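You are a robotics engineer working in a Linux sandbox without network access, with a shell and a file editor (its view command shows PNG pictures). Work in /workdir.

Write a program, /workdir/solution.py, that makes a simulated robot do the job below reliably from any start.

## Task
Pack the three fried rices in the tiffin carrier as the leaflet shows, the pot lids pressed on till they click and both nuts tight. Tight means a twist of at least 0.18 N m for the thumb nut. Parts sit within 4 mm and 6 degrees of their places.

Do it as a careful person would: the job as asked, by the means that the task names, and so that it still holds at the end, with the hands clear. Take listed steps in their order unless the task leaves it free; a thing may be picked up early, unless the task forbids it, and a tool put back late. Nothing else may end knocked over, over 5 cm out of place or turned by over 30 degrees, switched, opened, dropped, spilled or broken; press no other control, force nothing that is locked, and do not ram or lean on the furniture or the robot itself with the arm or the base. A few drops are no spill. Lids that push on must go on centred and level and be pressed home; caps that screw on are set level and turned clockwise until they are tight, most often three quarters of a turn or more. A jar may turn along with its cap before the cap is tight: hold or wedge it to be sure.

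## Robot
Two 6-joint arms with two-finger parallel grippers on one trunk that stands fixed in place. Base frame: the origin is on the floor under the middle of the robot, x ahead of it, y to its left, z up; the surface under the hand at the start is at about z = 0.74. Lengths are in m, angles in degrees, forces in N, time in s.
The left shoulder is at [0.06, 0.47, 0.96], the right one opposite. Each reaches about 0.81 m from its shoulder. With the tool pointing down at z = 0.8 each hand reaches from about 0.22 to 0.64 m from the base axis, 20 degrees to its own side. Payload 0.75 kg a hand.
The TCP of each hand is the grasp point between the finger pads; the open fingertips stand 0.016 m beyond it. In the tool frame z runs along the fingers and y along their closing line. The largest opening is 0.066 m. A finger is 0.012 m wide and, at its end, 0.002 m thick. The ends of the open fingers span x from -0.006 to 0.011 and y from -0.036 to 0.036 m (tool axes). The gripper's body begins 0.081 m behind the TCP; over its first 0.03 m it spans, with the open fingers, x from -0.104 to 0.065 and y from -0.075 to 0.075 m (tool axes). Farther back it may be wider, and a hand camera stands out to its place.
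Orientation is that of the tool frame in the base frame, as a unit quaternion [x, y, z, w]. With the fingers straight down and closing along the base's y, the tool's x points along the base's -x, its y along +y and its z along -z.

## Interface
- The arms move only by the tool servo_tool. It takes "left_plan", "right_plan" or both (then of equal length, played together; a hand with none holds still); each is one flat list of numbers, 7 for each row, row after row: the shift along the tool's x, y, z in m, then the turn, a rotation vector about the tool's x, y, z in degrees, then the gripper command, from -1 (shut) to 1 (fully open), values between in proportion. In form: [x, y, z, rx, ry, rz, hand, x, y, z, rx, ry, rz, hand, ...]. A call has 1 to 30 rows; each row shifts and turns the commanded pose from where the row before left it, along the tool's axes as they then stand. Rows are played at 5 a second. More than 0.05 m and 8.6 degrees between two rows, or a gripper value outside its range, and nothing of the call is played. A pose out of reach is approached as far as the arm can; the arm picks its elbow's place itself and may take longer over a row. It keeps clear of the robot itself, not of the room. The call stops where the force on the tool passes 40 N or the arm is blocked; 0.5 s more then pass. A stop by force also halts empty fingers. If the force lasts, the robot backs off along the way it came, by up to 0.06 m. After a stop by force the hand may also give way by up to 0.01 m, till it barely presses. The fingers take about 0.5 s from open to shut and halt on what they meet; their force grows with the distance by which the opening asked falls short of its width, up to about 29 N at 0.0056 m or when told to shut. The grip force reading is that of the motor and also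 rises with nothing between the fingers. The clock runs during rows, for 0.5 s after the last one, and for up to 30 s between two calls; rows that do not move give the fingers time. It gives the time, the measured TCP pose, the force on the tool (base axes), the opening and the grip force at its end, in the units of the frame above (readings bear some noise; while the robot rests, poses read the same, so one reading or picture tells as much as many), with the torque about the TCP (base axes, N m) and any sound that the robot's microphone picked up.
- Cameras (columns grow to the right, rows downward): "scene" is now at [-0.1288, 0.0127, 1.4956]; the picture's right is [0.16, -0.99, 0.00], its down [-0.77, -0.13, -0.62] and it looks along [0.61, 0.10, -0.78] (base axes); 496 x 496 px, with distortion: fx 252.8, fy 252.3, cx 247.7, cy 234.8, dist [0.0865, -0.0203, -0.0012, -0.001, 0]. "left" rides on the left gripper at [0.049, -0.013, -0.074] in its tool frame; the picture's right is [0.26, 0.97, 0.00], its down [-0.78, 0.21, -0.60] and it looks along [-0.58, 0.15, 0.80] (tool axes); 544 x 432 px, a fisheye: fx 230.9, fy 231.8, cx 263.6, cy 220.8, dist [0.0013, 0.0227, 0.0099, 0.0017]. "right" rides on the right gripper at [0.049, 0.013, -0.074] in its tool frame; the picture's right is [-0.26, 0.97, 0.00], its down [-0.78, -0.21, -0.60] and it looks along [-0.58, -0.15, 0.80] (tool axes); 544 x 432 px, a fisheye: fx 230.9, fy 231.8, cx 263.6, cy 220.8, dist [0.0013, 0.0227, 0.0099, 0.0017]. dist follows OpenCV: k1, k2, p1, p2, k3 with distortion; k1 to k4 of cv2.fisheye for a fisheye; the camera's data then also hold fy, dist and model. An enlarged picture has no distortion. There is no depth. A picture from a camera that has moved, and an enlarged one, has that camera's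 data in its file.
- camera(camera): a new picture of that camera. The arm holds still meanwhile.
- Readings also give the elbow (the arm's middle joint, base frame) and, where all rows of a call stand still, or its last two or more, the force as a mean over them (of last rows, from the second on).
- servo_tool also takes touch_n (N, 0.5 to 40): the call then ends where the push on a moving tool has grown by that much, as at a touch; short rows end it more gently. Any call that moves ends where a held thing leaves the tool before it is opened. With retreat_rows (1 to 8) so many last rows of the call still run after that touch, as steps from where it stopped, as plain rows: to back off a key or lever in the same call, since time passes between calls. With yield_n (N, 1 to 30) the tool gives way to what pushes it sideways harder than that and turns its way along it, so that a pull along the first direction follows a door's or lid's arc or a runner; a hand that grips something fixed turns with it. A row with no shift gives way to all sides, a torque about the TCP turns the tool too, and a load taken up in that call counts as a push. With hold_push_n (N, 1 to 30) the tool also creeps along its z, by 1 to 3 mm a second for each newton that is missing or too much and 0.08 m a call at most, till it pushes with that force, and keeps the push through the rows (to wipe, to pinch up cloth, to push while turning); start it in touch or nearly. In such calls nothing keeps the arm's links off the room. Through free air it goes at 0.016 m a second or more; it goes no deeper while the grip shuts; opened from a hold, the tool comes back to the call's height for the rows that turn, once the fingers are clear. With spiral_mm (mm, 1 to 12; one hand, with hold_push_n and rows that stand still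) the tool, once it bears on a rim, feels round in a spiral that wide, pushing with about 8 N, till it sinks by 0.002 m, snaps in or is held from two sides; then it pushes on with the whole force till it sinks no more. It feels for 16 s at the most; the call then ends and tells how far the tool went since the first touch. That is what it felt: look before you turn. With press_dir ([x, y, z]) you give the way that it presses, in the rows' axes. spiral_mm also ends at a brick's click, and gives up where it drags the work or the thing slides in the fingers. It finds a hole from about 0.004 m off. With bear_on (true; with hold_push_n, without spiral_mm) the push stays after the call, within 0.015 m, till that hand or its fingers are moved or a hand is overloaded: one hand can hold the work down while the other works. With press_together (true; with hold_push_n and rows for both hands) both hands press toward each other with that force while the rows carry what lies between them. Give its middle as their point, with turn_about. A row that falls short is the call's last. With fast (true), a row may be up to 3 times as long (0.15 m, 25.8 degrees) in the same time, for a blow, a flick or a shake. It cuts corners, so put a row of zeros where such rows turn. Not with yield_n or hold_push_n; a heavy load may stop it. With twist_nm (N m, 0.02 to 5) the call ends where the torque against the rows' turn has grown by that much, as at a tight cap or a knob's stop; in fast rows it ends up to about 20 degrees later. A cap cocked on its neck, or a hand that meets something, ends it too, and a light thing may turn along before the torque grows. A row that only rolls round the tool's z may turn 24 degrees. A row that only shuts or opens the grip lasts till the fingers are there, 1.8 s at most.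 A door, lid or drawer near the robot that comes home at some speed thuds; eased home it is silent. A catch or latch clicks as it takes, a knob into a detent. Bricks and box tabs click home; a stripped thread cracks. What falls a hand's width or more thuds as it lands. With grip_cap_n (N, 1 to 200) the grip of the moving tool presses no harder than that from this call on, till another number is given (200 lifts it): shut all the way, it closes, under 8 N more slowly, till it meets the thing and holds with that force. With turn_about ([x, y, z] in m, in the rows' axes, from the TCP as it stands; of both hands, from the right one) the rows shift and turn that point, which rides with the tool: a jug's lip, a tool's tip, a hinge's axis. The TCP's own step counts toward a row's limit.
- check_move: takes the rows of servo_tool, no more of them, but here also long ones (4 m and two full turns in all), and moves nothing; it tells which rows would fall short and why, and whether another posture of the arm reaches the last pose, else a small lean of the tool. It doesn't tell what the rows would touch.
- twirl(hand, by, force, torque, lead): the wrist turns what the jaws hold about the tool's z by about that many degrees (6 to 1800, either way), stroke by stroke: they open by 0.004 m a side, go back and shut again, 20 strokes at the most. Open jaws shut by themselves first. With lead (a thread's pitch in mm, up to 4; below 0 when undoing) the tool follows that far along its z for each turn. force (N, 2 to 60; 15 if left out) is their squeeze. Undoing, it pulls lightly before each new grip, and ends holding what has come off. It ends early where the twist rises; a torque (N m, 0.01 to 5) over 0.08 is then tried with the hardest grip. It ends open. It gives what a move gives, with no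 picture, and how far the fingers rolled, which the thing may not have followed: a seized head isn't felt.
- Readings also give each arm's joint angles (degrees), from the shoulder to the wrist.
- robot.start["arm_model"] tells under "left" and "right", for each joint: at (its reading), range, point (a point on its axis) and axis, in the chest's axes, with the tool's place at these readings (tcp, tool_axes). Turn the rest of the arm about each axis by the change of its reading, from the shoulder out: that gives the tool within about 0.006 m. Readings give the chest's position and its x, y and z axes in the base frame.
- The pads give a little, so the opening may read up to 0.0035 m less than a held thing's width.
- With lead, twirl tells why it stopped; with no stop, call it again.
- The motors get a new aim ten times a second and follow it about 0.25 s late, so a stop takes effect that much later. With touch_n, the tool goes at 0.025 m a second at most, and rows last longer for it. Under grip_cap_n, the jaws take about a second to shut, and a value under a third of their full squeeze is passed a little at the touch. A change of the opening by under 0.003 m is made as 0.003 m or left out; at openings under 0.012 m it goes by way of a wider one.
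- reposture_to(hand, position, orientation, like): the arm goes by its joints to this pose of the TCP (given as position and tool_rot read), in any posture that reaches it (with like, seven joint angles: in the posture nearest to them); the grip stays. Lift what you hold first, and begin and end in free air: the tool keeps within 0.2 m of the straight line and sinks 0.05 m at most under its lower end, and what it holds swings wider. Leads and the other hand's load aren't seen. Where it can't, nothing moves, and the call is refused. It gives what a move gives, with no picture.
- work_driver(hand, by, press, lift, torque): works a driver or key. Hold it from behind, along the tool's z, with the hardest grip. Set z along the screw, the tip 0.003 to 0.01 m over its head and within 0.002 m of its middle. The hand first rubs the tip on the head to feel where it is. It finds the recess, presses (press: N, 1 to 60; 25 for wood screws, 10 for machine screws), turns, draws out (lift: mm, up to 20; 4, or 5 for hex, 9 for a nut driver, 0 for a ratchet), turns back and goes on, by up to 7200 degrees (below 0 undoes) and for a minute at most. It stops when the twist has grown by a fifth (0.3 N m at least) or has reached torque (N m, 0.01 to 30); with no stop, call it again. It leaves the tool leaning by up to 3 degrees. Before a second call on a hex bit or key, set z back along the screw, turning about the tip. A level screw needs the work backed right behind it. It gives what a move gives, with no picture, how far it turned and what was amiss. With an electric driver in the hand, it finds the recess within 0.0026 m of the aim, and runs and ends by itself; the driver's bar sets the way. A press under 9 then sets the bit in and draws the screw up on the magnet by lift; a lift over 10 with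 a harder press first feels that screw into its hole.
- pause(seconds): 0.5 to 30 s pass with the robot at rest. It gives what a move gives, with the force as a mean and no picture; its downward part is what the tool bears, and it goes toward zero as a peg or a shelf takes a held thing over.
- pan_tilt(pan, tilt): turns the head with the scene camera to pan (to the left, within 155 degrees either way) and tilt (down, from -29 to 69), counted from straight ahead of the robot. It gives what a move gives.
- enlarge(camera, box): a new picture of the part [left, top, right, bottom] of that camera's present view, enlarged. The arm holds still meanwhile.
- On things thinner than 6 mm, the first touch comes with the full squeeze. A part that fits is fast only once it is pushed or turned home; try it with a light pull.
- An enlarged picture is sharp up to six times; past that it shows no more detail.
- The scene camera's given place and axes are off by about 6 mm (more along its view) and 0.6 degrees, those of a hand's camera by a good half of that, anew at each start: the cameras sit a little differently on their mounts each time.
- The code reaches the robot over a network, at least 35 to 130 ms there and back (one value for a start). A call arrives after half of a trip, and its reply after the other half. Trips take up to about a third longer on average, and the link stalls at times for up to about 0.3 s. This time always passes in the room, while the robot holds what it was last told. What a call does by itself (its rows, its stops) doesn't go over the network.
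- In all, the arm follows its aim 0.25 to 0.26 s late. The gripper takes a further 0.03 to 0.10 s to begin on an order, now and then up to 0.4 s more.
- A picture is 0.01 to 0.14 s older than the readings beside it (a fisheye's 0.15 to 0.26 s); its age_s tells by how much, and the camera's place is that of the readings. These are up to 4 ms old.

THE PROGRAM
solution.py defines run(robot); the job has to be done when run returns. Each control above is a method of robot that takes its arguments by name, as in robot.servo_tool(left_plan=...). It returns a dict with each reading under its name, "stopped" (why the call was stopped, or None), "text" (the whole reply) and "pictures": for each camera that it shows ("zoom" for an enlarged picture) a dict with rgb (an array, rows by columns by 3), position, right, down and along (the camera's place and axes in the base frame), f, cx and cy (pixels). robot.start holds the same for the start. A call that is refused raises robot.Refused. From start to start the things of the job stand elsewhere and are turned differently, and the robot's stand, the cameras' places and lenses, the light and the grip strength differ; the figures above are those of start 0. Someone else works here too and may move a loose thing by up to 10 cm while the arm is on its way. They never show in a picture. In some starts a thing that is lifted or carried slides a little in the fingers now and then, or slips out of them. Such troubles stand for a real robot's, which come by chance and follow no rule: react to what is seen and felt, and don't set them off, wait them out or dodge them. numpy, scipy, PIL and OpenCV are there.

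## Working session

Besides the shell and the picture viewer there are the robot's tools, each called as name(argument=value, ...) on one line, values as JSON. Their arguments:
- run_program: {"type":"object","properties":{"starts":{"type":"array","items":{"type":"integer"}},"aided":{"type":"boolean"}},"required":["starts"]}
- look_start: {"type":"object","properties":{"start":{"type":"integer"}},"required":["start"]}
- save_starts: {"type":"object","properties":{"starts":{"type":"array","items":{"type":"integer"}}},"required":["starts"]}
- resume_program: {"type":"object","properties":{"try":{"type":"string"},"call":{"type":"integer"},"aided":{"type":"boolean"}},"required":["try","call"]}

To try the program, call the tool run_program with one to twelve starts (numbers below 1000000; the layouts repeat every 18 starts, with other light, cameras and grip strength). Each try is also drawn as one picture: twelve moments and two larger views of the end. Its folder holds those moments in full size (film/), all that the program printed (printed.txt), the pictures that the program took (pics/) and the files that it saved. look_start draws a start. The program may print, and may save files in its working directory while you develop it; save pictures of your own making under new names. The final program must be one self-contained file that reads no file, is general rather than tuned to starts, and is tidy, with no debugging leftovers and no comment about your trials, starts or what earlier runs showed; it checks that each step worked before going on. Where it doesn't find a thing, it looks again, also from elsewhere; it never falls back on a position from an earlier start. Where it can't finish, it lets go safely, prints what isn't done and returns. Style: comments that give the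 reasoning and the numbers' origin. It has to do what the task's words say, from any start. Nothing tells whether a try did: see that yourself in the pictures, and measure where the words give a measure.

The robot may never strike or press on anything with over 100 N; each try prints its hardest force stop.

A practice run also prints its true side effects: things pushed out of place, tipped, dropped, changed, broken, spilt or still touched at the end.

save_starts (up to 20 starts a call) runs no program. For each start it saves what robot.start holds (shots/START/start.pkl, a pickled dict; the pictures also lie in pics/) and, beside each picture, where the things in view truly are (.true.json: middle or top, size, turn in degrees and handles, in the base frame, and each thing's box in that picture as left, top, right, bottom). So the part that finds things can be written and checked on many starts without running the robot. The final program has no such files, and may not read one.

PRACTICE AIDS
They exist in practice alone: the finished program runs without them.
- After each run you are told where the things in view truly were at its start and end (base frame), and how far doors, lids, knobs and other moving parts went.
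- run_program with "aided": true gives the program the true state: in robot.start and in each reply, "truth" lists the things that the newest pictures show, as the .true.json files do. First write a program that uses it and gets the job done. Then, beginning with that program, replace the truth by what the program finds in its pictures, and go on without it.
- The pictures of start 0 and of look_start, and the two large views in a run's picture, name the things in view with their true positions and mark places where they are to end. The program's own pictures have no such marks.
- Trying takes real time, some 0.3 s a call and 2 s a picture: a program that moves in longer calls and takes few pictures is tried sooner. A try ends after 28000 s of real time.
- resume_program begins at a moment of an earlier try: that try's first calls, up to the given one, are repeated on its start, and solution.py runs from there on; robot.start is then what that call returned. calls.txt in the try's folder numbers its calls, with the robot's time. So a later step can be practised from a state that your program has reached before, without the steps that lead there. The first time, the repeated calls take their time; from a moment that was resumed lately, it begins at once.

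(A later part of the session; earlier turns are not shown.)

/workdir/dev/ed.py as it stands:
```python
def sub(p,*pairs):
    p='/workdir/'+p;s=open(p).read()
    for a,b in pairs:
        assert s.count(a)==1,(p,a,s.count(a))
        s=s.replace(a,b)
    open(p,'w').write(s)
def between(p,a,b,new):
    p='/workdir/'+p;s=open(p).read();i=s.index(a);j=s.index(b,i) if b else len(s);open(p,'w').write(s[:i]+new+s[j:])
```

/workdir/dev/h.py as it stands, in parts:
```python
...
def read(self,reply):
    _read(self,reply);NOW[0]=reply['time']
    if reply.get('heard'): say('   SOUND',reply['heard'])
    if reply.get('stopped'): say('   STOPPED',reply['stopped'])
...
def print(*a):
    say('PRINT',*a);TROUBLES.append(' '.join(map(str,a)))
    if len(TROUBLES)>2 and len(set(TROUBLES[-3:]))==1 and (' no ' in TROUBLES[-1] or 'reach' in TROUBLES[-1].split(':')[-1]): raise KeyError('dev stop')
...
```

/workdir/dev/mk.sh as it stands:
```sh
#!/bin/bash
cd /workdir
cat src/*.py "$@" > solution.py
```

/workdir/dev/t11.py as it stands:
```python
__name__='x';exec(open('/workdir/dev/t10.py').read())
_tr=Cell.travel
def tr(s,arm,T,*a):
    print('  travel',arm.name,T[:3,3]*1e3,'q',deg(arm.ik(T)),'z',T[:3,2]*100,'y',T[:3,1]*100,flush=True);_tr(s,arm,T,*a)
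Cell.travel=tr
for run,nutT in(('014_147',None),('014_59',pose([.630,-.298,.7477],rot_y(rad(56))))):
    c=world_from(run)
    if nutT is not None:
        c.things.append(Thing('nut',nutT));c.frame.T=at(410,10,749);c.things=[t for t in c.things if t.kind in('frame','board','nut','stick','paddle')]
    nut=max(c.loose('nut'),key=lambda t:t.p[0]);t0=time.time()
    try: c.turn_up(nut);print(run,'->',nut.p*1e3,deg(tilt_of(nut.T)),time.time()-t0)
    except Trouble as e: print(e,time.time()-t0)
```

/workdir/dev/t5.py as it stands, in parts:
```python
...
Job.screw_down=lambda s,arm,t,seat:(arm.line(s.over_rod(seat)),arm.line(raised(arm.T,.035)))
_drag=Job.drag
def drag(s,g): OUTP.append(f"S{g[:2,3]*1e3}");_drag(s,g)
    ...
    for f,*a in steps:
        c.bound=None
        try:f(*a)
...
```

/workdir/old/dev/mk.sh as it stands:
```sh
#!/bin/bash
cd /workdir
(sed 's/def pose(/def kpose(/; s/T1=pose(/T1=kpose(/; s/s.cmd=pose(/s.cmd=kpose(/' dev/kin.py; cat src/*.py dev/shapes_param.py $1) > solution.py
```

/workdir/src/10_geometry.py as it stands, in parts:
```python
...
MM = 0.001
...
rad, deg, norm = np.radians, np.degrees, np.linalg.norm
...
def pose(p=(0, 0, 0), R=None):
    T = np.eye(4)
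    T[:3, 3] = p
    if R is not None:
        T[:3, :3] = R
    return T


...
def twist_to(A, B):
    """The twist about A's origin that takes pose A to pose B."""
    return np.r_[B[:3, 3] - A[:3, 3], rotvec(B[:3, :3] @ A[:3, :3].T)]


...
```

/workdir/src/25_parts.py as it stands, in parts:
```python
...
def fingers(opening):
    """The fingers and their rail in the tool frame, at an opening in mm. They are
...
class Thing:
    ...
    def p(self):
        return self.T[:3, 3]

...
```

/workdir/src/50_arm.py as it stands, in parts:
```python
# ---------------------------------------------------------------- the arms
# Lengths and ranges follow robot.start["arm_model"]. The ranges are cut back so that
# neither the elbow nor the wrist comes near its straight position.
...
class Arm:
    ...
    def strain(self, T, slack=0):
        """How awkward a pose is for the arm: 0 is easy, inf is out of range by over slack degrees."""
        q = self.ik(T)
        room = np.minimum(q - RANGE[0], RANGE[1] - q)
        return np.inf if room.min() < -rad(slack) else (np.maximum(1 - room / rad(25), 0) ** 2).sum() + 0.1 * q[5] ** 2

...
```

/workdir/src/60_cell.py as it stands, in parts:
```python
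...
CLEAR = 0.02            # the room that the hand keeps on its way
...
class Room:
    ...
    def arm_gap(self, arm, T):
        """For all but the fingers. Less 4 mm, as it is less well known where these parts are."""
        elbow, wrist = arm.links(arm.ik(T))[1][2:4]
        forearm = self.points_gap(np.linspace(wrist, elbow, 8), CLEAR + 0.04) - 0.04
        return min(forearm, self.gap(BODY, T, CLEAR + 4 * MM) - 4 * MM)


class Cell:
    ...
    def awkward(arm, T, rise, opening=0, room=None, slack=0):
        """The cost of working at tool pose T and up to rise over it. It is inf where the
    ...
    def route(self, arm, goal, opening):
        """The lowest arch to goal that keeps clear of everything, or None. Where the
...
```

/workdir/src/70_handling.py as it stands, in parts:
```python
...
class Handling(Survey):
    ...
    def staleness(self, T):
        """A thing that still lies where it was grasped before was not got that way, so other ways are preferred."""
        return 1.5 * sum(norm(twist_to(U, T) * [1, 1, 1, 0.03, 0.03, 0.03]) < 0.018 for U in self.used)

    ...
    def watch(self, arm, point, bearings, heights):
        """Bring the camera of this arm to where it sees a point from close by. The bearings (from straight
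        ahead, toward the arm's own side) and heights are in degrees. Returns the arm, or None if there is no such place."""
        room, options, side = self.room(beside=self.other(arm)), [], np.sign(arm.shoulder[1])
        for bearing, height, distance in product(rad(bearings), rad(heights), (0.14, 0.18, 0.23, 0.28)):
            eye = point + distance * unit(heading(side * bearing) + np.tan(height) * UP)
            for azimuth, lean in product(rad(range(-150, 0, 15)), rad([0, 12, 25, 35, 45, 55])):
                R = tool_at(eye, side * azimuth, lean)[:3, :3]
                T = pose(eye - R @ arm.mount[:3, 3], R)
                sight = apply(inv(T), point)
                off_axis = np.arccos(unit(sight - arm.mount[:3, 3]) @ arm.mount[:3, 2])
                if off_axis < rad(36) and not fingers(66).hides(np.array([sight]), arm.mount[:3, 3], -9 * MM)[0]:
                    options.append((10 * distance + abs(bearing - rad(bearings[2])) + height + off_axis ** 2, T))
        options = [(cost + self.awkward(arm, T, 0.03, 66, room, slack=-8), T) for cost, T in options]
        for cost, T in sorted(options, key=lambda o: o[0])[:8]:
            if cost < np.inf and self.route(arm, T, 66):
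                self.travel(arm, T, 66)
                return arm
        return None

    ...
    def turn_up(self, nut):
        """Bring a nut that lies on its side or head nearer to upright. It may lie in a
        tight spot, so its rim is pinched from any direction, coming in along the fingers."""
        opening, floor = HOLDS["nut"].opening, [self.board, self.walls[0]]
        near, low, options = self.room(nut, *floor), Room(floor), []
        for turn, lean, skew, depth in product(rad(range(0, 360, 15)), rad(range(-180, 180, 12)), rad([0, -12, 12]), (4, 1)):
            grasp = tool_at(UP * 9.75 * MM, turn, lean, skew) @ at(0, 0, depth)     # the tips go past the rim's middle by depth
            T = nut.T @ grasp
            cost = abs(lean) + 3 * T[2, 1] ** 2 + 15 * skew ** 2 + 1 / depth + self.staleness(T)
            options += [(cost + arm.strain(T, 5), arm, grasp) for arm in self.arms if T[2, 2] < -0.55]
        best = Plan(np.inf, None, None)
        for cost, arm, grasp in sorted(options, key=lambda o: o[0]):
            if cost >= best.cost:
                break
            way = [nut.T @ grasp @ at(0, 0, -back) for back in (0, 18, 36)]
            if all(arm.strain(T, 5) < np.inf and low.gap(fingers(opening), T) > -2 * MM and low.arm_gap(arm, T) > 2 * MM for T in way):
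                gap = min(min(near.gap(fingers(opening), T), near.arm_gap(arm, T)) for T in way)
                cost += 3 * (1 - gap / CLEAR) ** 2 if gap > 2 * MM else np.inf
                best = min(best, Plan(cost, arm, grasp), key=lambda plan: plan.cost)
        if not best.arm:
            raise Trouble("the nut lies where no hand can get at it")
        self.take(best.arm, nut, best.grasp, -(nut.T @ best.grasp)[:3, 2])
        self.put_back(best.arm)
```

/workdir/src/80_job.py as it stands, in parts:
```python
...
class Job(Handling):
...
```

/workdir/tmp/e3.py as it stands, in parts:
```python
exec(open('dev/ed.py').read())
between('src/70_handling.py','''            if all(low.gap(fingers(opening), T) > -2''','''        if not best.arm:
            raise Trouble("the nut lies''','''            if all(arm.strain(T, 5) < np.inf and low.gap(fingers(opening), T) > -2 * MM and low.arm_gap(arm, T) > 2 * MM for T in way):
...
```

```bash
cd /workdir; python - <<'E'
import pickle
s=pickle.load(open('shots/5/start.pkl','rb'))
m=s['arm_model']['right']
print(m['at'],m['range'])
exec(open('dev/ed.py').read())
sub('src/70_handling.py',("product(rad(range(0, 360, 15)), rad(range(-180, 180, 12)), rad([0, -12, 12]), (4, 1))","product(rad(range(0, 360, 10)), rad(range(-180, 180, 8)), rad(range(-24, 25, 12)), (4, 1))"))
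E
timeout 500 python dev/t11.py
```

```text
[60.05, 13.03, 0.0, 72.74, 0.0, 94.9, 59.87] [[-175.0, 175.0], [-104.0, 70.0], [0.0, 0.0], [2.0, 178.0], [-175.0, 175.0], [-105.0, 126.0], [-175.0, 175.0]]
  travel left [ 254.  550. 1056.] q [ 22. -29. 118.  -0.  91.  22.] z [   0.    0. -100.] y [  0. 100.   0.]
  travel right [ 254. -550. 1056.] q [-22. -29. 118.   0.  91. -22.] z [   0.    0. -100.] y [  0. 100.   0.]
  travel right [ 589. -360.  794.] q [ 4. 51. 63. 23. 70.  0.] z [ -7.  36. -93.] y [ 9. 93. 35.]
  travel right [ 467. -353.  797.] q [  -3.   34.  107.   54.   57. -131.] z [ -0.  68. -73.] y [-100.    0.    0.]
014_147 -> [ 467. -354.  753.] 41.00000000000001 4.862006187438965
  travel left [ 254.  550. 1056.] q [ 22. -29. 118.  -0.  91.  22.] z [   0.    0. -100.] y [  0. 100.   0.]
  travel right [ 254. -550. 1056.] q [-22. -29. 118.   0.  91. -22.] z [   0.    0. -100.] y [  0. 100.   0.]
the nut lies where no hand can get at it 3.4420053958892822
```

```bash
cd /workdir; tail -25 dev/x6.py; python - <<'E'
exec(open('dev/ed.py').read())
sub('src/70_handling.py',("""            if all(arm.strain(T, 5) < np.inf and low.gap(fingers(opening), T) > -2 * MM and low.arm_gap(arm, T) > 2 * MM for T in way):
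                gap = min(min(near.gap(fingers(opening), T), near.arm_gap(arm, T)) for T in way)
                cost += 3 * (1 - gap / CLEAR) ** 2 if gap > 2 * MM else np.inf
""","""            graze = max(-low.gap(fingers(opening), way[0]) / MM, 0)     # an open fingertip may ride a little on the table
            if graze < 3.5 and all(arm.strain(T, 5) < np.inf and low.arm_gap(arm, T) > 2 * MM for T in way):
                gap = min(min(near.gap(fingers(opening), T), near.arm_gap(arm, T)) for T in way)
                cost += graze + 3 * (1 - gap / CLEAR) ** 2 if gap > 2 * MM else np.inf
"""))
E
timeout 500 python dev/t11.py
```

```text
def run(robot):
    c=Job(robot);L,R=c.arms
    for a in c.arms: c.park(a)
    def check(arm,T,n=6):
        q0,q1=arm.q,arm.ik(T);rows=[];P=arm.aim
        for s in np.arange(1,n+1)/n:
            Q=arm.fk(q0+s*(q1-q0)) if s<1 else T
            if s<1: Q=shifted(Q,[0.05*np.sin(np.pi*s),0,0])
            D=inv(P)@Q;rows+=[*D[:3,3],*deg(rotvec(D[:3,:3])),1];P=Q
        return robot.check_move(**{arm.name+'_plan':rows})
    r=check(L,L.fk(rad([-74,47,78,33,51,-92])));print(r['text'][:900]);print([k for k in r])
    print(robot.start['arm_model']['left'])
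    rng=np.random.default_rng(0);out=[]
    while len(out)<260:
        arm=c.arms[len(out)%2]
        T=tool_at(np.array([rng.uniform(.26,.36),rng.uniform(-.3,.3),rng.choice([.755,.8,.95])]),rng.uniform(-np.pi,np.pi),rad(rng.uniform(-40,50)))
        if arm.strain(T)==np.inf: continue
        r=check(arm,T);out.append((arm.name,T,r['text']))
    import pickle;pickle.dump(out,open('probe.pkl','wb'))
  travel left [ 254.  550. 1056.] q [ 22. -29. 118.  -0.  91.  22.] z [   0.    0. -100.] y [  0. 100.   0.]
  travel right [ 254. -550. 1056.] q [-22. -29. 118.   0.  91. -22.] z [   0.    0. -100.] y [  0. 100.   0.]
  travel right [ 589. -360.  794.] q [ 4. 51. 63. 23. 70.  0.] z [ -7.  36. -93.] y [ 9. 93. 35.]
  travel right [ 467. -353.  797.] q [  -3.   34.  107.   54.   57. -131.] z [ -0.  68. -73.] y [-100.    0.    0.]
014_147 -> [ 467. -354.  753.] 41.00000000000001 4.919599771499634
  travel left [ 254.  550. 1056.] q [ 22. -29. 118.  -0.  91.  22.] z [   0.    0. -100.] y [  0. 100.   0.]
  travel right [ 254. -550. 1056.] q [-22. -29. 118.   0.  91. -22.] z [   0.    0. -100.] y [  0. 100.   0.]
  travel right [ 639. -330.  785.] q [ -0.  62.  52.  49.  70. -18.] z [  6.  71. -70.] y [ 1. 70. 71.]
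  travel right [ 523. -320.  799.] q [   2.   36.  101.   62.   47. -119.] z [ 18.  66. -73.] y [-97.  26.   0.]
014_59 -> [ 528. -317.  753.] 34.11093076343961 7.097430944442749
```

```bash
cd /workdir; (OMP_NUM_THREADS=1 timeout 570 python dev/t5.py 0 2 4 6 8 10 12 14 16 > tmp/t5a.txt 2>&1 &) ; OMP_NUM_THREADS=1 timeout 570 python dev/t5.py 1 3 5 7 9 11 13 15 17 > tmp/t5b.txt 2>&1; sleep 5; cat tmp/t5a.txt tmp/t5b.txt | cut -c1-330
```

```text
0 260s t753 lidR0 capL0 capL10 S[410.  10.] fraL10 tieL10 potL10 capL0 tieR10 potL10 capL28 tieL10 potL20 capL10 lidR20 hanR28 nutR45 nutL0 nutR45 nutR0 stiR45 stiR35 padR45
Traceback (most recent call last):
  File "/workdir/dev/t5.py", line 38, in <module>
    try:f(*a)
        ~^^^^
  File "/workdir/src/80_job.py", line 286, in pack_nut
    self.start_nut(self.fetch(nut, seat, 32 * MM, list(grasps("nut", [0])), [arm]), seat)
                   ~~~~~~~~~~^^^^^^^^^^^^^^^^^^^^^^^^^^^^^^^^^^^^^^^^^^^^^^^^^^^^^
  File "/workdir/src/80_job.py", line 124, in fetch
    self.survey()
    ~~~~~~~~~~~^^
  File "/workdir/src/65_survey.py", line 45, in survey
    view = self.panorama()
  File "/workdir/src/65_survey.py", line 24, in panorama
    uv, local = head.project(corners).clip(2, head.width - 3), apply(inv(head.T), corners)
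                ^^^^^^^^^^^^
AttributeError: 'NoneType' object has no attribute 'project'
1 169s t673 S[410.   0.] fraR28 tieL10 potL28 capR10 tieR10 potL45 potL28 capL35 tieL10 potL20 capL10 lidR20 hanR17 nutR10 nutL0 nutR0 stiR45 stiR35 padR35
3 175s t644 S[390.  20.] fraL10 tieL0 potL0 capL0 tieR10 potL0 capL10 tieL0 potL20 capL28 lidR20 hanR20 nutR20 nutL0 nutR44 nutR0 stiR45 stiR35 padR28
5 161s t635 capL0 capR0 S[390.  20.] fraL10 tieL10 potL10 capL0 tieR10 potL28 capL0 tieL0 potL20 capR20 lidR20 hanR28 nutR35 nutL0 stiR45 stiR35 padR35
```

```bash
cd /workdir; python - <<'E'
exec(open('dev/ed.py').read())
sub('src/70_handling.py',("""                    options.append((10 * distance + abs(bearing - rad(bearings[2])) + height + off_axis ** 2, T))
        options = [(cost + self.awkward(arm, T, 0.03, 66, room, slack=-8), T) for cost, T in options]
        for cost, T in sorted(options, key=lambda o: o[0])[:8]:
            if cost < np.inf and self.route(arm, T, 66):
""","""                    options.append((10 * distance + abs(bearing - rad(bearings[2])) + height + off_axis ** 2 + arm.strain(T), T))
        clear = (T for _, T in sorted(options, key=lambda o: o[0]) if self.awkward(arm, T, 0.03, 66, room, slack=-10) < np.inf)
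        for _, T in zip(range(8), clear):
            if self.route(arm, T, 66):
"""))
sub('dev/t5.py',("_drag=Job.drag","""def _sv(s):
    for t in s.missing: t.T=pose([*t.p[:2],.749]);t.level=True;s.things.append(t)
    s.missing=[]
Job.survey=_sv
_drag=Job.drag"""))
E
OMP_NUM_THREADS=1 python -m cProfile -o tmp/prof dev/t5.py 2 | cut -c1-300; python - <<'E'
import pstats
pstats.Stats('/workdir/tmp/prof').sort_stats('cumtime').print_stats(25)
E
```

```text
2 298s t690 potL0 capR0 S[410.  10.] fraL10 tieL10 potL28 capL0 tieR10 potL28 capL35 tieL0 potL10 capR20 lidR20 hanR20 nutR20 nutL0 nutR52 nutR0 stiR45 stiR35 padR35
Sat Dec 26 18:26:58 2026    /workdir/tmp/prof

         103741754 function calls (103504202 primitive calls) in 299.104 seconds

   Ordered by: cumulative time
   List reduced from 2521 to 25 due to restriction <25>

   ncalls  tottime  percall  cumtime  percall filename:lineno(function)
    402/1    0.017    0.000  299.188  299.188 {built-in method builtins.exec}
        1    0.001    0.001  299.188  299.188 dev/t5.py:1(<module>)
       16    0.004    0.000  206.401   12.900 /workdir/src/80_job.py:110(fetch)
        2    0.000    0.000  173.041   86.520 /workdir/src/80_job.py:282(pack_nut)
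       58    2.635    0.045  169.039    2.914 /workdir/src/70_handling.py:55(plan)
    75784    1.429    0.000  148.440    0.002 {built-in method builtins.sum}
    55004    0.660    0.000  147.430    0.003 /workdir/src/70_handling.py:51(staleness)
   683591    5.187    0.000  145.444    0.000 /workdir/src/70_handling.py:53(<genexpr>)
   648429    8.799    0.000  139.468    0.000 /workdir/src/10_geometry.py:63(twist_to)
   651680   32.134    0.000  113.097    0.000 /workdir/src/10_geometry.py:27(rotvec)
        3    0.053    0.018   88.501   29.500 /workdir/src/70_handling.py:215(find_spot)
   353392    2.532    0.000   81.712    0.000 /workdir/src/70_handling.py:61(cost_at)
        1    0.694    0.694   77.094   77.094 /workdir/src/70_handling.py:249(turn_up)
    64253    1.525    0.000   73.322    0.001 /workdir/src/60_cell.py:187(awkward)
648179/425736    0.502    0.000   70.219    0.000 {built-in method builtins.min}
        3    0.001    0.000   62.774   20.925 /workdir/src/80_job.py:391(stow)
    49544    5.556    0.000   51.256    0.001 /workdir/src/60_cell.py:29(gap)
       26    0.042    0.002   45.021    1.732 /workdir/src/80_job.py:113(onward)
    24135    0.896    0.000   40.190    0.002 /workdir/src/60_cell.py:35(arm_gap)
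    73679    6.364    0.000   38.872    0.001 /workdir/src/60_cell.py:21(points_gap)
   110476    7.942    0.000   30.354    0.000 /workdir/src/20_shapes.py:120(distance)
       66    0.002    0.000   29.439    0.446 /workdir/src/60_cell.py:240(route)
    61/50    0.004    0.000   29.080    0.582 /workdir/src/60_cell.py:273(travel)
       14    0.046    0.003   29.059    2.076 /workdir/src/80_job.py:397(cost)
```

```bash
cd /workdir; python - <<'E'
exec(open('dev/ed.py').read())
sub('src/70_handling.py',("sum(norm(twist_to(U, T) * [1, 1, 1, 0.03, 0.03, 0.03]) < 0.018 for U in self.used)","sum(norm((U - T) * [0.02, 0.02, 0.02, 1]) < 0.018 for U in self.used)"))
sub('dev/t5.py',("c.bound=None","c.bound=None;c.used=()"))
E
sed -n 20,40p src/10_geometry.py
(OMP_NUM_THREADS=1 timeout 570 python dev/t5.py 0 4 6 8 10 12 14 16 > tmp/t5a.txt 2>&1 &) ; OMP_NUM_THREADS=1 timeout 570 python dev/t5.py 7 9 11 13 15 17 3 > tmp/t5b.txt 2>&1; sleep 5; cat tmp/t5a.txt tmp/t5b.txt | cut -c1-330
```

```text
def rot(vector):
    """Rotation matrix of a rotation vector."""
    return cv2.Rodrigues(np.array(vector, float))[0]


def rotvec(R):
    return Rotation.from_matrix(R).as_rotvec()


def pose(p=(0, 0, 0), R=None):
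    T = np.eye(4)
    T[:3, 3] = p
    if R is not None:
        T[:3, :3] = R
    return T


def at(x, y, z):
    """A pose without a turn, from mm."""
0 174s t753 lidR0 capL0 capL10 S[410.  10.] fraL10 tieL10 potL10 capL0 tieR10 potL10 capL28 tieL10 potL20 capL10 lidR20 hanR28 nutR45 nutL0 nutR45 nutR0 stiR45 stiR35 padR45
4 118s t715 hanR17 S[410.  10.] fraL28 tieL10 potL28 capL0 tieR10 potL28 capL35 tieL10 potL10 capL20 lidR20 hanR28 nutR28 nutL0 nutR76 nutR0 stiR45 stiR35 padR35
6 142s t644 capL10 S[390.  20.] fraL10 tieL10 potL0 capL0 tieR10 potL0 capL28 tieL0 potL10 capR20 lidR20 hanR28 nutR35 nutL0 nutR0 stiR45 stiR35 padR28
8 109s t793 hanR45 lidL20 capL10 S[410.   0.] fraL28 tieL10 potL10 capL28 tieR10 potL28 capL28 tieL10 potL20 capL10 lidL20 hanR20 nutR12 nutR35 nutL0 nutR10 nutR0 stiR45 stiR35 padR55
7 130s t722 capL10 capR20 S[390.  20.] fraL10 tieL0 potL0 capL28 tieR10 potL0 capL0 tieL0 potL20 capR20 lidR20 hanR28 nutR35 nutL0 nutR35 nutR0 stiR45 stiR35 padR28
9 120s t727 capL10 capL0 S[410.  30.] fraL28 tieL0 potL0 capL0 tieR10 potL0 capL10 capL0 tieL0 potL20 capL10 lidR20 hanR28 nutR12 nutR0 nutL35 nutL0 nutR0 stiR45 stiR45 padR45
11 124s t787 lidR0 capL10 capL0 S[410.  10.] fraL10 tieL10 potL10 capL28 tieR10 potL20 potL10 capL28 tieL10 potL10 capL10 lidR20 hanR28 nutR60 nutR45 nutL0 nutR52 nutR0 stiR45 stiR35 padR45
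13 82s t767 hanR35 lidL20 capL10 S[400. -10.] fraL28 tieL10 potL28 capL35 tieR10 potL28 capL28 tieL10 potL20 capL10 lidL20 hanR20 nutR20 nutL0 nutR20 nutR0 stiR35 stiR35 padR28
15 89s t749 hanR45 lidL10 tieR0 S[390. -10.] fraL28 tieL10 potL28 capL35 tieR10 potL28 capL28 tieL10 potL10 capL10 lidL10 hanR28 nutR28 nutL0 nutR0 stiR35 stiR28 padR28
```

```bash
cd /workdir; pkill -f t5.py; bash dev/mk.sh dev/h.py; python -c "import ast;ast.parse(open('solution.py').read())"
```

```text
(no output)
```

run_program(starts=[165,77,61,56,58,63,65,67,54,62])

```text
start 165: the program ran to its end; ended at 1322 s after 639 calls; force stops 0; side effects: none; picture: runs/017_start165/film.png
truly, at the start (base frame, m): red tier middle [0.531, 0.365, 0.774], turned 57.0 degrees; red garnish pot middle [0.354, 0.19, 0.766], turned -90.0 degrees; yellow tier middle [0.399, -0.27, 0.774], turned -90.0 degrees; yellow garnish pot middle [0.39, 0.321, 0.766], turned 83.0 degrees; green tier middle [0.264, 0.353, 0.774], turned 71.0 degrees; green garnish pot middle [0.518, 0.176, 0.766], turned -112.0 degrees; carrier lid middle [0.304, -0.135, 0.764], turned -90.0 degrees; carrier handle middle [0.493, -0.1, 0.771], turned 179.0 degrees; travel chopstick middle [0.539, -0.225, 0.839], turned -90.0 degrees; travel chopstick middle [0.539, -0.275, 0.839], turned -90.0 degrees; bamboo rice paddle middle [0.537, -0.325, 0.824], turned -90.0 degrees; pot lid middle [0.314, 0.12, 0.754], turned 47.0 degrees; pot lid middle [0.279, 0.047, 0.754], turned -90.0 degrees; pot lid middle [0.279, -0.021, 0.754], turned -90.0 degrees; thumb nut middle [0.297, -0.35, 0.756], turned -2.0 degrees; tiffin carrier frame middle [0.458, 0.03, 0.843], turned -90.0 degrees
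truly, at the end (base frame, m): red tier middle [0.396, 0.016, 0.778], turned 89.0 degrees; yellow tier middle [0.396, 0.015, 0.824], turned -91.0 degrees; green tier middle [0.396, 0.016, 0.87], turned -90.0 degrees; carrier lid middle [0.397, 0.016, 0.904], turned -152.0 degrees; carrier handle middle [0.396, 0.015, 0.942], turned -90.0 degrees; travel chopstick middle [0.539, -0.225, 0.839], turned -90.0 degrees; travel chopstick middle [0.539, -0.275, 0.839], turned -90.0 degrees; bamboo rice paddle middle [0.537, -0.325, 0.824], turned -90.0 degrees; thumb nut middle [0.584, -0.34, 0.754], turned 87.0 degrees; thumb nut middle [0.396, 0.091, 0.931], turned -108.0 degrees; tiffin carrier leaflet middle [0.7, -0.022, 0.873], turned -88.0 degrees; fire extinguisher middle [0.051, 0.709, 0.759], turned 0.0 degrees
                                                                                                      ^^^^^^^^^^^^^^^^^^^^^^^^^^
KeyError: 'dev stop'

3 troubles; the right nut: the right arm: out of rea ; real 4430 cpu 442 MB 239

start 77: the program ran to its end; ended at 2138 s after 883 calls; force stops 0; side effects: none; picture: runs/017_start77/film.png
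truly, at the start (base frame, m): red tier middle [0.636, 0.334, 0.773], turned -4.0 degrees; red garnish pot middle [0.536, 0.162, 0.766], turned -43.0 degrees; yellow tier middle [0.449, -0.27, 0.774], turned -90.0 degrees; yellow garnish pot middle [0.348, 0.135, 0.766], turned -67.0 degrees; green tier middle [0.431, 0.331, 0.774], turned -77.0 degrees; green garnish pot middle [0.411, 0.164, 0.766], turned -166.0 degrees; carrier lid middle [0.354, -0.135, 0.764], turned -90.0 degrees; carrier handle middle [0.524, -0.12, 0.771], turned 0.0 degrees; travel chopstick middle [0.589, -0.225, 0.839], turned -90.0 degrees; travel chopstick middle [0.589, -0.275, 0.839], turned -90.0 degrees; bamboo rice paddle middle [0.587, -0.325, 0.824], turned -90.0 degrees; pot lid middle [0.285, 0.046, 0.754], turned -4.0 degrees; pot lid middle [0.352, 0.047, 0.754], turned -75.0 degrees; pot lid middle [0.329, -0.021, 0.754], turned -90.0 degrees; thumb nut middle [0.313, -0.334, 0.756], turned -160.0 degrees; tiffin carrier board middle [0.454, 0.03, 0.767], turned -90.0 degrees
truly, at the end (base frame, m): red tier middle [0.396, 0.019, 0.778], turned 87.0 degrees; yellow tier middle [0.396, 0.019, 0.824], turned -93.0 degrees; green tier middle [0.396, 0.019, 0.87], turned -93.0 degrees; carrier lid middle [0.397, 0.019, 0.904], turned -139.0 degrees; carrier handle middle [0.396, 0.019, 0.942], turned 87.0 degrees; travel chopstick middle [0.589, -0.225, 0.839], turned -90.0 degrees; travel chopstick middle [0.589, -0.275, 0.839], turned -90.0 degrees; bamboo rice paddle middle [0.587, -0.325, 0.824], turned -90.0 degrees; thumb nut middle [0.399, 0.095, 0.931], turned 31.0 degrees; thumb nut middle [0.395, -0.052, 0.939], turned 82.0 degrees; fire extinguisher middle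 [0.101, 0.709, 0.759], turned 0.0 degrees
7 troubles; Not done: the right nut, the first chops ; real 6347 cpu 853 MB 238

start 61: the program ran to its end; ended at 1995 s after 1091 calls; force stops 0; side effects: none; picture: runs/017_start61/film.png
truly, at the start (base frame, m): red tier middle [0.568, 0.372, 0.774], turned 60.0 degrees; red garnish pot middle [0.417, 0.169, 0.766], turned -96.0 degrees; yellow tier middle [0.449, -0.27, 0.774], turned -90.0 degrees; yellow garnish pot middle [0.293, 0.194, 0.766], turned -150.0 degrees; green tier middle [0.369, 0.33, 0.774], turned -90.0 degrees; green garnish pot middle [0.563, 0.163, 0.766], turned -5.0 degrees; carrier lid middle [0.354, -0.135, 0.764], turned -90.0 degrees; carrier handle middle [0.524, -0.12, 0.771], turned 0.0 degrees; travel chopstick middle [0.589, -0.225, 0.839], turned -90.0 degrees; travel chopstick middle [0.589, -0.275, 0.839], turned -90.0 degrees; bamboo rice paddle middle [0.587, -0.325, 0.824], turned -90.0 degrees; pot lid middle [0.358, 0.165, 0.754], turned 163.0 degrees; pot lid middle [0.36, 0.019, 0.754], turned 31.0 degrees; pot lid middle [0.281, -0.02, 0.753], turned 102.0 degrees; thumb nut middle [0.327, -0.389, 0.749], turned 119.0 degrees; thumb nut middle [0.554, -0.347, 0.756], turned -71.0 degrees
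truly, at the end (base frame, m): red tier middle [0.405, 0.004, 0.778], turned 88.0 degrees; yellow tier middle [0.405, 0.005, 0.824], turned -93.0 degrees; green tier middle [0.405, 0.005, 0.87], turned 88.0 degrees; carrier lid middle [0.406, 0.005, 0.904], turned -137.0 degrees; carrier handle middle [0.405, 0.005, 0.942], turned 88.0 degrees; travel chopstick middle [0.487, 0.032, 0.843], turned -1.0 degrees; travel chopstick middle [0.485, 0.01, 0.843], turned -83.0 degrees; bamboo rice paddle middle [0.378, -0.306, 0.751], turned 129.0 degrees; thumb nut middle [0.407, 0.081, 0.931], turned -54.0 degrees; thumb nut middle [0.401, -0.071, 0.931], turned -110.0 degrees; fire extinguisher middle [0.101, 0.709, 0.759], turned 0.0 degrees
8 troubles; Not done: the paddle ; real 7419 cpu 581 MB 241

start 56: the program ran to its end; ended at 1158 s after 281 calls; force stops 0; side effects: none; picture: runs/017_start56/film.png
truly, at the start (base frame, m): red tier middle [0.575, 0.349, 0.774], turned -95.0 degrees; red garnish pot middle [0.573, 0.161, 0.766], turned -14.0 degrees; yellow tier middle [0.449, -0.27, 0.774], turned -90.0 degrees; yellow garnish pot middle [0.306, 0.173, 0.766], turned -169.0 degrees; green tier middle [0.361, 0.356, 0.774], turned 9.0 degrees; green garnish pot middle [0.39, 0.1, 0.766], turned 48.0 degrees; carrier lid middle [0.354, -0.135, 0.764], turned -90.0 degrees; carrier handle middle [0.524, -0.12, 0.771], turned 0.0 degrees; travel chopstick middle [0.589, -0.225, 0.839], turned -90.0 degrees; travel chopstick middle [0.589, -0.275, 0.839], turned -90.0 degrees; bamboo rice paddle middle [0.587, -0.325, 0.824], turned -90.0 degrees; pot lid middle [0.329, 0.115, 0.754], turned -90.0 degrees; pot lid middle [0.294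, 0.02, 0.754], turned -93.0 degrees; pot lid middle [0.375, -0.016, 0.754], turned -55.0 degrees; thumb nut middle [0.335, -0.235, 0.756], turned 37.0 degrees; thumb nut middle [0.276, -0.33, 0.751], turned -57.0 degrees
truly, at the end (base frame, m): red tier middle [0.506, 0.356, 0.794], turned -98.0 degrees; red garnish pot middle [0.573, 0.161, 0.766], turned -14.0 degrees; yellow tier middle [0.449, -0.27, 0.774], turned -90.0 degrees; yellow garnish pot middle [0.306, 0.173, 0.766], turned -169.0 degrees; green tier middle [0.361, 0.356, 0.774], turned 9.0 degrees; green garnish pot middle [0.394, 0.17, 0.766], turned 32.0 degrees; carrier lid middle [0.354, -0.135, 0.764], turned -90.0 degrees; carrier handle middle [0.524, -0.12, 0.771], turned 0.0 degrees; travel chopstick middle [0.589, -0.225, 0.839], turned -90.0 degrees; travel chopstick middle [0.589, -0.275, 0.839], turned -90.0 degrees; bamboo rice paddle middle [0.587, -0.325, 0.824], turned -90.0 degrees; pot lid middle [0.329, 0.115, 0.754], turned -90.0 degrees; pot lid middle [0.354, 0.23, 0.754], turned -63.0 degrees; pot lid middle [0.335, -0.299, 0.754], turned -86.0 degrees; thumb nut middle [0.335, -0.235, 0.756], turned 37.0 degrees; thumb nut middle [0.276, -0.33, 0.751], turned -56.0 degrees
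7 troubles; Not done: the red tier, the red pot, the ; real 2815 cpu 607 MB 241

start 58: the program ran to its end; ended at 1752 s after 850 calls; force stops 0; side effects: none; picture: runs/017_start58/film.png
truly, at the start (base frame, m): red tier middle [0.49, 0.41, 0.774], turned -5.0 degrees; red garnish pot middle [0.369, 0.244, 0.766], turned 11.0 degrees; yellow tier middle [0.399, -0.22, 0.774], turned -90.0 degrees; yellow garnish pot middle [0.272, 0.202, 0.766], turned 118.0 degrees; green tier middle [0.274, 0.405, 0.774], turned -60.0 degrees; green garnish pot middle [0.455, 0.261, 0.766], turned -176.0 degrees; carrier lid middle [0.304, -0.085, 0.764], turned -90.0 degrees; carrier handle middle [0.474, -0.07, 0.771], turned 0.0 degrees; travel chopstick middle [0.539, -0.175, 0.839], turned -90.0 degrees; travel chopstick middle [0.539, -0.225, 0.839], turned -90.0 degrees; bamboo rice paddle middle [0.537, -0.275, 0.824], turned -90.0 degrees; pot lid middle [0.536, 0.281, 0.754], turned -165.0 degrees; pot lid middle [0.327, 0.076, 0.754], turned 78.0 degrees; pot lid middle [0.248, 0.033, 0.754], turned -16.0 degrees; thumb nut middle [0.242, -0.213, 0.756], turned -27.0 degrees; thumb nut middle [0.227, -0.288, 0.752], turned 25.0 degrees
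truly, at the end (base frame, m): red tier middle [0.408, 0.005, 0.778], turned -90.0 degrees; yellow tier middle [0.409, 0.004, 0.824], turned -90.0 degrees; green tier middle [0.409, 0.004, 0.87], turned 90.0 degrees; carrier lid middle [0.409, 0.005, 0.904], turned -135.0 degrees; carrier handle middle [0.408, 0.005, 0.942], turned -90.0 degrees; travel chopstick middle [0.491, 0.033, 0.843], turned -90.0 degrees; travel chopstick middle [0.49, 0.013, 0.843], turned -87.0 degrees; bamboo rice paddle middle [0.489, -0.021, 0.828], turned -90.0 degrees; thumb nut middle [0.408, 0.081, 0.931], turned -130.0 degrees; thumb nut middle [0.408, -0.071, 0.931], turned 69.0 degrees
0 troubles; The carrier is packed. ; real 5950 cpu 498 MB 238

start 63: the program ran to its end; ended at 1656 s after 501 calls; force stops 0; side effects: none; picture: runs/017_start63/film.png
truly, at the start (base frame, m): red tier middle [0.623, 0.349, 0.774], turned -2.0 degrees; red garnish pot middle [0.454, 0.19, 0.766], turned -90.0 degrees; yellow tier middle [0.499, -0.27, 0.774], turned -90.0 degrees; yellow garnish pot middle [0.517, 0.222, 0.766], turned 123.0 degrees; green tier middle [0.408, 0.399, 0.774], turned 98.0 degrees; green garnish pot middle [0.568, 0.157, 0.766], turned -3.0 degrees; carrier lid middle [0.404, -0.135, 0.764], turned -90.0 degrees; carrier handle middle [0.574, -0.12, 0.771], turned 0.0 degrees; travel chopstick middle [0.639, -0.225, 0.839], turned -90.0 degrees; travel chopstick middle [0.639, -0.275, 0.839], turned -90.0 degrees; bamboo rice paddle middle [0.637, -0.325, 0.824], turned -90.0 degrees; pot lid middle [0.327, 0.125, 0.752], turned 92.0 degrees; pot lid middle [0.432, 0.074, 0.754], turned 107.0 degrees; pot lid middle [0.367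, 0.064, 0.754], turned -166.0 degrees; thumb nut middle [0.334, -0.386, 0.752], turned 29.0 degrees; thumb nut middle [0.407, -0.368, 0.756], turned -93.0 degrees
truly, at the end (base frame, m): red tier middle [0.406, 0.026, 0.778], turned 86.0 degrees; yellow tier middle [0.407, 0.026, 0.824], turned -94.0 degrees; green tier middle [0.407, 0.027, 0.87], turned 87.0 degrees; carrier lid middle [0.406, 0.027, 0.904], turned -172.0 degrees; carrier handle middle [0.407, 0.026, 0.942], turned 86.0 degrees; travel chopstick middle [0.639, -0.225, 0.839], turned -90.0 degrees; travel chopstick middle [0.639, -0.275, 0.839], turned -90.0 degrees; bamboo rice paddle middle [0.637, -0.325, 0.824], turned -90.0 degrees; thumb nut middle [0.335, -0.387, 0.751], turned 28.0 degrees; thumb nut middle [0.407, -0.368, 0.756], turned -93.0 degrees; tiffin carrier board middle [0.504, 0.03, 0.767], turned -90.0 degrees; fire extinguisher middle [0.151, 0.709, 0.759], turned 0.0 degrees; tiffin carrier frame middle [0.421, 0.025, 0.843], turned -93.0 degrees; tiffin carrier leaflet middle [0.821, 0.012, 0.873], turned -92.0 degrees
                                                                                                      ^^^^^^^^^^^^^^^^^^^^^^^^^^
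KeyError: 'dev stop'

3 troubles; the left nut: no way to bring the nut to ; real 4412 cpu 768 MB 238

start 65: the program ran to its end; ended at 2203 s after 1216 calls; force stops 0; side effects: none; picture: runs/017_start65/film.png
truly, at the start (base frame, m): red tier middle [0.627, 0.412, 0.774], turned 70.0 degrees; red garnish pot middle [0.473, 0.253, 0.766], turned 79.0 degrees; yellow tier middle [0.499, -0.22, 0.774], turned -90.0 degrees; yellow garnish pot middle [0.319, 0.233, 0.762], turned 65.0 degrees; green tier middle [0.412, 0.415, 0.774], turned -116.0 degrees; green garnish pot middle [0.555, 0.23, 0.766], turned -144.0 degrees; carrier lid middle [0.404, -0.085, 0.764], turned -90.0 degrees; carrier handle middle [0.574, -0.07, 0.771], turned 0.0 degrees; travel chopstick middle [0.639, -0.175, 0.839], turned -90.0 degrees; travel chopstick middle [0.639, -0.225, 0.839], turned -90.0 degrees; bamboo rice paddle middle [0.637, -0.275, 0.824], turned -90.0 degrees; pot lid middle [0.344, 0.121, 0.754], turned -65.0 degrees; pot lid middle [0.417, 0.087, 0.754], turned 176.0 degrees; pot lid middle [0.34, 0.035, 0.754], turned -74.0 degrees; thumb nut middle [0.328, -0.243, 0.752], turned 118.0 degrees; thumb nut middle [0.382, -0.344, 0.754], turned 7.0 degrees
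truly, at the end (base frame, m): red tier middle [0.411, 0.008, 0.778], turned 89.0 degrees; yellow tier middle [0.412, 0.008, 0.824], turned -91.0 degrees; green tier middle [0.412, 0.008, 0.87], turned 89.0 degrees; green garnish pot middle [0.412, 0.007, 0.868], turned -166.0 degrees; carrier lid middle [0.371, -0.162, 0.764], turned -94.0 degrees; carrier handle middle [0.411, 0.008, 0.942], turned 89.0 degrees; travel chopstick middle [0.494, 0.034, 0.843], turned -1.0 degrees; travel chopstick middle [0.491, 0.014, 0.843], turned -53.0 degrees; bamboo rice paddle middle [0.493, -0.019, 0.828], turned -91.0 degrees; pot lid middle [0.412, 0.007, 0.883], turned 118.0 degrees; thumb nut middle [0.412, 0.084, 0.931], turned -83.0 degrees; thumb nut middle [0.409, -0.068, 0.931], turned -118.0 degrees; fire extinguisher middle [0.151, 0.759, 0.759], turned 0.0 degrees
6 troubles; The carrier is packed. ; real 7797 cpu 693 MB 235

start 67: the program ran to its end; ended at 3145 s after 1750 calls; force stops 0; side effects: none; picture: runs/017_start67/film.png
truly, at the start (base frame, m): red tier middle [0.584, 0.434, 0.774], turned 79.0 degrees; red garnish pot middle [0.393, 0.253, 0.766], turned -128.0 degrees; yellow tier middle [0.449, -0.22, 0.774], turned -90.0 degrees; yellow garnish pot middle [0.29, 0.294, 0.766], turned 139.0 degrees; green tier middle [0.346, 0.457, 0.774], turned 121.0 degrees; green garnish pot middle [0.553, 0.217, 0.766], turned 146.0 degrees; carrier lid middle [0.354, -0.085, 0.764], turned -90.0 degrees; carrier handle middle [0.524, -0.07, 0.771], turned 0.0 degrees; travel chopstick middle [0.589, -0.175, 0.839], turned -90.0 degrees; travel chopstick middle [0.589, -0.225, 0.839], turned -90.0 degrees; bamboo rice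 paddle middle [0.587, -0.275, 0.824], turned -90.0 degrees; pot lid middle [0.315, 0.18, 0.754], turned -52.0 degrees; pot lid middle [0.376, 0.111, 0.754], turned 29.0 degrees; pot lid middle [0.36, 0.038, 0.754], turned -176.0 degrees; thumb nut middle [0.275, -0.319, 0.749], turned 95.0 degrees; thumb nut middle [0.356, -0.196, 0.756], turned -171.0 degrees
truly, at the end (base frame, m): red tier middle [0.407, -0.013, 0.778], turned 93.0 degrees; yellow tier middle [0.408, -0.013, 0.824], turned -87.0 degrees; green tier middle [0.407, -0.014, 0.87], turned -87.0 degrees; carrier lid middle [0.408, -0.013, 0.904], turned -86.0 degrees; carrier handle middle [0.407, -0.012, 0.942], turned -87.0 degrees; travel chopstick middle [0.488, 0.022, 0.843], turned -29.0 degrees; travel chopstick middle [0.489, 0.001, 0.843], turned -30.0 degrees; bamboo rice paddle middle [0.49, -0.035, 0.828], turned -89.0 degrees; thumb nut middle [0.41, -0.089, 0.931], turned -111.0 degrees; thumb nut middle [0.403, 0.063, 0.931], turned -173.0 degrees; fire extinguisher middle [0.101, 0.759, 0.759], turned 0.0 degrees
7 troubles; The carrier is packed. ; real 10153 cpu 1049 MB 231

start 54: the program ran to its end; ended at 1956 s after 1056 calls; force stops 0; side effects: none; picture: runs/017_start54/film.png
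truly, at the start (base frame, m): red tier middle [0.586, 0.472, 0.774], turned 73.0 degrees; red garnish pot middle [0.49, 0.235, 0.766], turned -166.0 degrees; yellow tier middle [0.499, -0.22, 0.774], turned -90.0 degrees; yellow garnish pot middle [0.383, 0.224, 0.766], turned 116.0 degrees; green tier middle [0.391, 0.426, 0.774], turned 78.0 degrees; green garnish pot middle [0.565, 0.217, 0.766], turned -128.0 degrees; carrier lid middle [0.404, -0.085, 0.764], turned -90.0 degrees; carrier handle middle [0.574, -0.07, 0.771], turned 0.0 degrees; travel chopstick middle [0.639, -0.175, 0.839], turned -90.0 degrees; travel chopstick middle [0.639, -0.225, 0.839], turned -90.0 degrees; bamboo rice paddle middle [0.637, -0.275, 0.824], turned -90.0 degrees; pot lid middle [0.379, 0.165, 0.754], turned -90.0 degrees; pot lid middle [0.379, 0.097, 0.754], turned -90.0 degrees; pot lid middle [0.42, 0.029, 0.754], turned 111.0 degrees; thumb nut middle [0.38, -0.267, 0.756], turned 1.0 degrees; thumb nut middle [0.683, -0.332, 0.749], turned 151.0 degrees
truly, at the end (base frame, m): red tier middle [0.413, 0.019, 0.778], turned 88.0 degrees; yellow tier middle [0.413, 0.019, 0.824], turned -92.0 degrees; green tier middle [0.413, 0.019, 0.87], turned -91.0 degrees; carrier lid middle [0.414, 0.02, 0.904], turned -138.0 degrees; carrier handle middle [0.413, 0.02, 0.942], turned 89.0 degrees; travel chopstick middle [0.494, 0.024, 0.843], turned -70.0 degrees; travel chopstick middle [0.493, 0.049, 0.843], turned 1.0 degrees; bamboo rice paddle middle [0.637, -0.275, 0.824], turned -90.0 degrees; thumb nut middle [0.414, 0.095, 0.931], turned -134.0 degrees; thumb nut middle [0.411, -0.056, 0.931], turned -144.0 degrees; fire extinguisher middle [0.151, 0.759,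 0.759], turned 0.0 degrees
8 troubles; Not done: the paddle ; real 6702 cpu 568 MB 236

start 62: the program ran to its end; ended at 2048 s after 1232 calls; force stops 0; side effects: none; picture: runs/017_start62/film.png
truly, at the start (base frame, m): red tier middle [0.586, 0.459, 0.774], turned 79.0 degrees; red garnish pot middle [0.454, 0.29, 0.766], turned -90.0 degrees; yellow tier middle [0.499, -0.17, 0.774], turned -90.0 degrees; yellow garnish pot middle [0.399, 0.291, 0.766], turned 82.0 degrees; green tier middle [0.418, 0.451, 0.774], turned -96.0 degrees; green garnish pot middle [0.57, 0.26, 0.766], turned -20.0 degrees; carrier lid middle [0.404, -0.035, 0.764], turned -90.0 degrees; carrier handle middle [0.574, -0.02, 0.771], turned 0.0 degrees; travel chopstick middle [0.639, -0.125, 0.839], turned -90.0 degrees; travel chopstick middle [0.639, -0.175, 0.839], turned -90.0 degrees; bamboo rice paddle middle [0.637, -0.225, 0.824], turned -90.0 degrees; pot lid middle [0.42, 0.221, 0.754], turned -119.0 degrees; pot lid middle [0.35, 0.141, 0.754], turned 119.0 degrees; pot lid middle [0.379, 0.079, 0.754], turned -90.0 degrees; thumb nut middle [0.395, -0.287, 0.752], turned 108.0 degrees; thumb nut middle [0.609, -0.289, 0.749], turned -152.0 degrees
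truly, at the end (base frame, m): red tier middle [0.405, -0.002, 0.778], turned 88.0 degrees; yellow tier middle [0.406, -0.003, 0.824], turned -92.0 degrees; green tier middle [0.406, -0.003, 0.87], turned 88.0 degrees; carrier lid middle [0.407, -0.002, 0.904], turned -74.0 degrees; carrier handle middle [0.405, -0.002, 0.942], turned 88.0 degrees; travel chopstick middle [0.639, -0.125, 0.839], turned -90.0 degrees; travel chopstick middle [0.639, -0.175, 0.839], turned -90.0 degrees; bamboo rice paddle middle [0.637, -0.225, 0.824], turned -90.0 degrees; thumb nut middle [0.408, 0.074, 0.931], turned 42.0 degrees; thumb nut middle [0.444, -0.129, 0.756], turned -178.0 degrees; fire extinguisher middle [0.151, 0.809, 0.759], turned 0.0 degrees
8 troubles; Not done: the right nut, the first chops ; real 7118 cpu 653 MB 231
```

```bash
cd /workdir; for s in 165 77 61 56 63 65 67 54 62; do echo "== $s"; grep -E 'PRINT' runs/017_start$s/log.txt | cut -c1-110; done; for s in 58 67; do grep STEP runs/017_start$s/log.txt | awk '{printf "%s%s ",$1,$3}'; echo; done
```

```text
== 165
[1199] PRINT the right nut: the right arm: stopped in row 7 (right hand): the held thing left the tool; the co
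[1317] PRINT the right nut: the right arm: out of reach
[1321] PRINT the right nut: the right arm: out of reach
[1322] PRINT the right nut: the right arm: out of reach
== 77
[1414] PRINT the right nut: the nut is not seen on its rod
[1453] PRINT the right nut: the nut is not seen where it was
[1591] PRINT the right nut: the nut is not seen where it was
[1722] PRINT the right nut: the nut is not seen on its rod
[1758] PRINT the right nut: the nut is not seen where it was
[1890] PRINT the right nut: the nut is not seen on its rod
[2123] PRINT the right nut: the nut is not found
[2138] PRINT Not done: the right nut, the first chopstick, the second chopstick, the paddle
== 61
[1645] PRINT the paddle: the right arm: stopped in row 4 (right hand): the arm was blocked; the commanded pose
[1712] PRINT the paddle: the paddle hangs on its way down
[1812] PRINT the paddle: the paddle hangs on its way down
[1945] PRINT the paddle: the paddle does not go in
[1965] PRINT the paddle: the paddle is held so that it cannot be put in its place
[1968] PRINT the paddle: the paddle is held so that it cannot be put in its place
[1972] PRINT the paddle: the paddle is held so that it cannot be put in its place
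[1989] PRINT withdrawing: the paddle is not seen where it was
[1995] PRINT Not done: the paddle
== 56
[234] PRINT the red tier: the left arm: stopped in row 6 (left hand): the held thing left the tool; the comman
[392] PRINT the red tier: the red tier is not found
[548] PRINT the red tier: the red tier is not seen where it was
[769] PRINT the red tier: the red tier is not found
[902] PRINT the red tier: the red tier is not seen where it was
[1032] PRINT the red tier: the red tier is not seen where it was
[1150] PRINT the red tier: the red tier is not seen where it was
[1158] PRINT Not done: the red tier, the red pot, the red pot's lid, the yellow tier, the yellow pot, the yell
== 63
[281] PRINT bringing the frame within reach: the cap is not seen where it was
[1239] PRINT the left nut: no way to bring the nut to its place
[1462] PRINT the left nut: no way to bring the nut to its place
[1645] PRINT the left nut: no way to bring the nut to its place
== 65
[387] PRINT the yellow tier: the right arm: stopped in row 5 (right hand): the held thing left the tool; the c
[831] PRINT the carrier lid: the right arm: stopped in row 5 (right hand): the held thing left the tool; the c
[1733] PRINT the first chopstick: the stick hangs on its way down
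[1825] PRINT the first chopstick: the right arm: out of reach
[2006] PRINT the paddle: the right arm: stopped in row 8 (right hand): the held thing left the tool; the comma
[2049] PRINT the paddle: the left arm: out of reach
[2203] PRINT The carrier is packed.
== 67
[909] PRINT the left nut: the nut is not seen where it was
[1264] PRINT the left nut: the nut is not seen on its rod
[1933] PRINT the right nut: the nut is not seen on its rod
[2222] PRINT the right nut: the nut does not go on its rod
[2516] PRINT the right nut: the nut does not go on its rod
[3030] PRINT the paddle: the paddle is not between the fingers
[3049] PRINT the paddle: the paddle is not seen where it was
[3145] PRINT The carrier is packed.
== 54
[215] PRINT bringing the frame within reach: the cap is not seen where it was
[1930] PRINT the paddle: the paddle is not between the fingers
[1938] PRINT the paddle: the carrier is not seen
[1938] PRINT the paddle: the carrier is not seen
[1938] PRINT the paddle: the carrier is not seen
[1938] PRINT the paddle: the carrier is not seen
[1938] PRINT the paddle: the carrier is not seen
[1938] PRINT the paddle: the carrier is not seen
[1938] PRINT Not done: the paddle
== 62
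[1344] PRINT the left nut: the nut does not go on its rod
[1995] PRINT the right nut: the nut does not go on its rod
[2030] PRINT the right nut: the carrier is not seen
[2030] PRINT the right nut: the carrier is not seen
[2030] PRINT the right nut: the carrier is not seen
[2030] PRINT the right nut: the carrier is not seen
[2030] PRINT the right nut: the carrier is not seen
[2030] PRINT the right nut: the carrier is not seen
[2030] PRINT Not done: the right nut, the first chopstick, the second chopstick, the paddle
[0]0 [68]1 [148]2 [224]3 [273]4 [312]5 [384]6 [474]7 [544]8 [613]9 [660]10 [707]11 [760]12 [803]13 [1131]14 [1444]15 [1530]16 [1622]17 
[0]0 [67]1 [214]2 [272]3 [328]4 [399]5 [470]6 [536]7 [601]8 [689]9 [731]10 [779]11 [817]12 [871]13 [1804]14 [2866]15 [2933]16 [3008]17 
```

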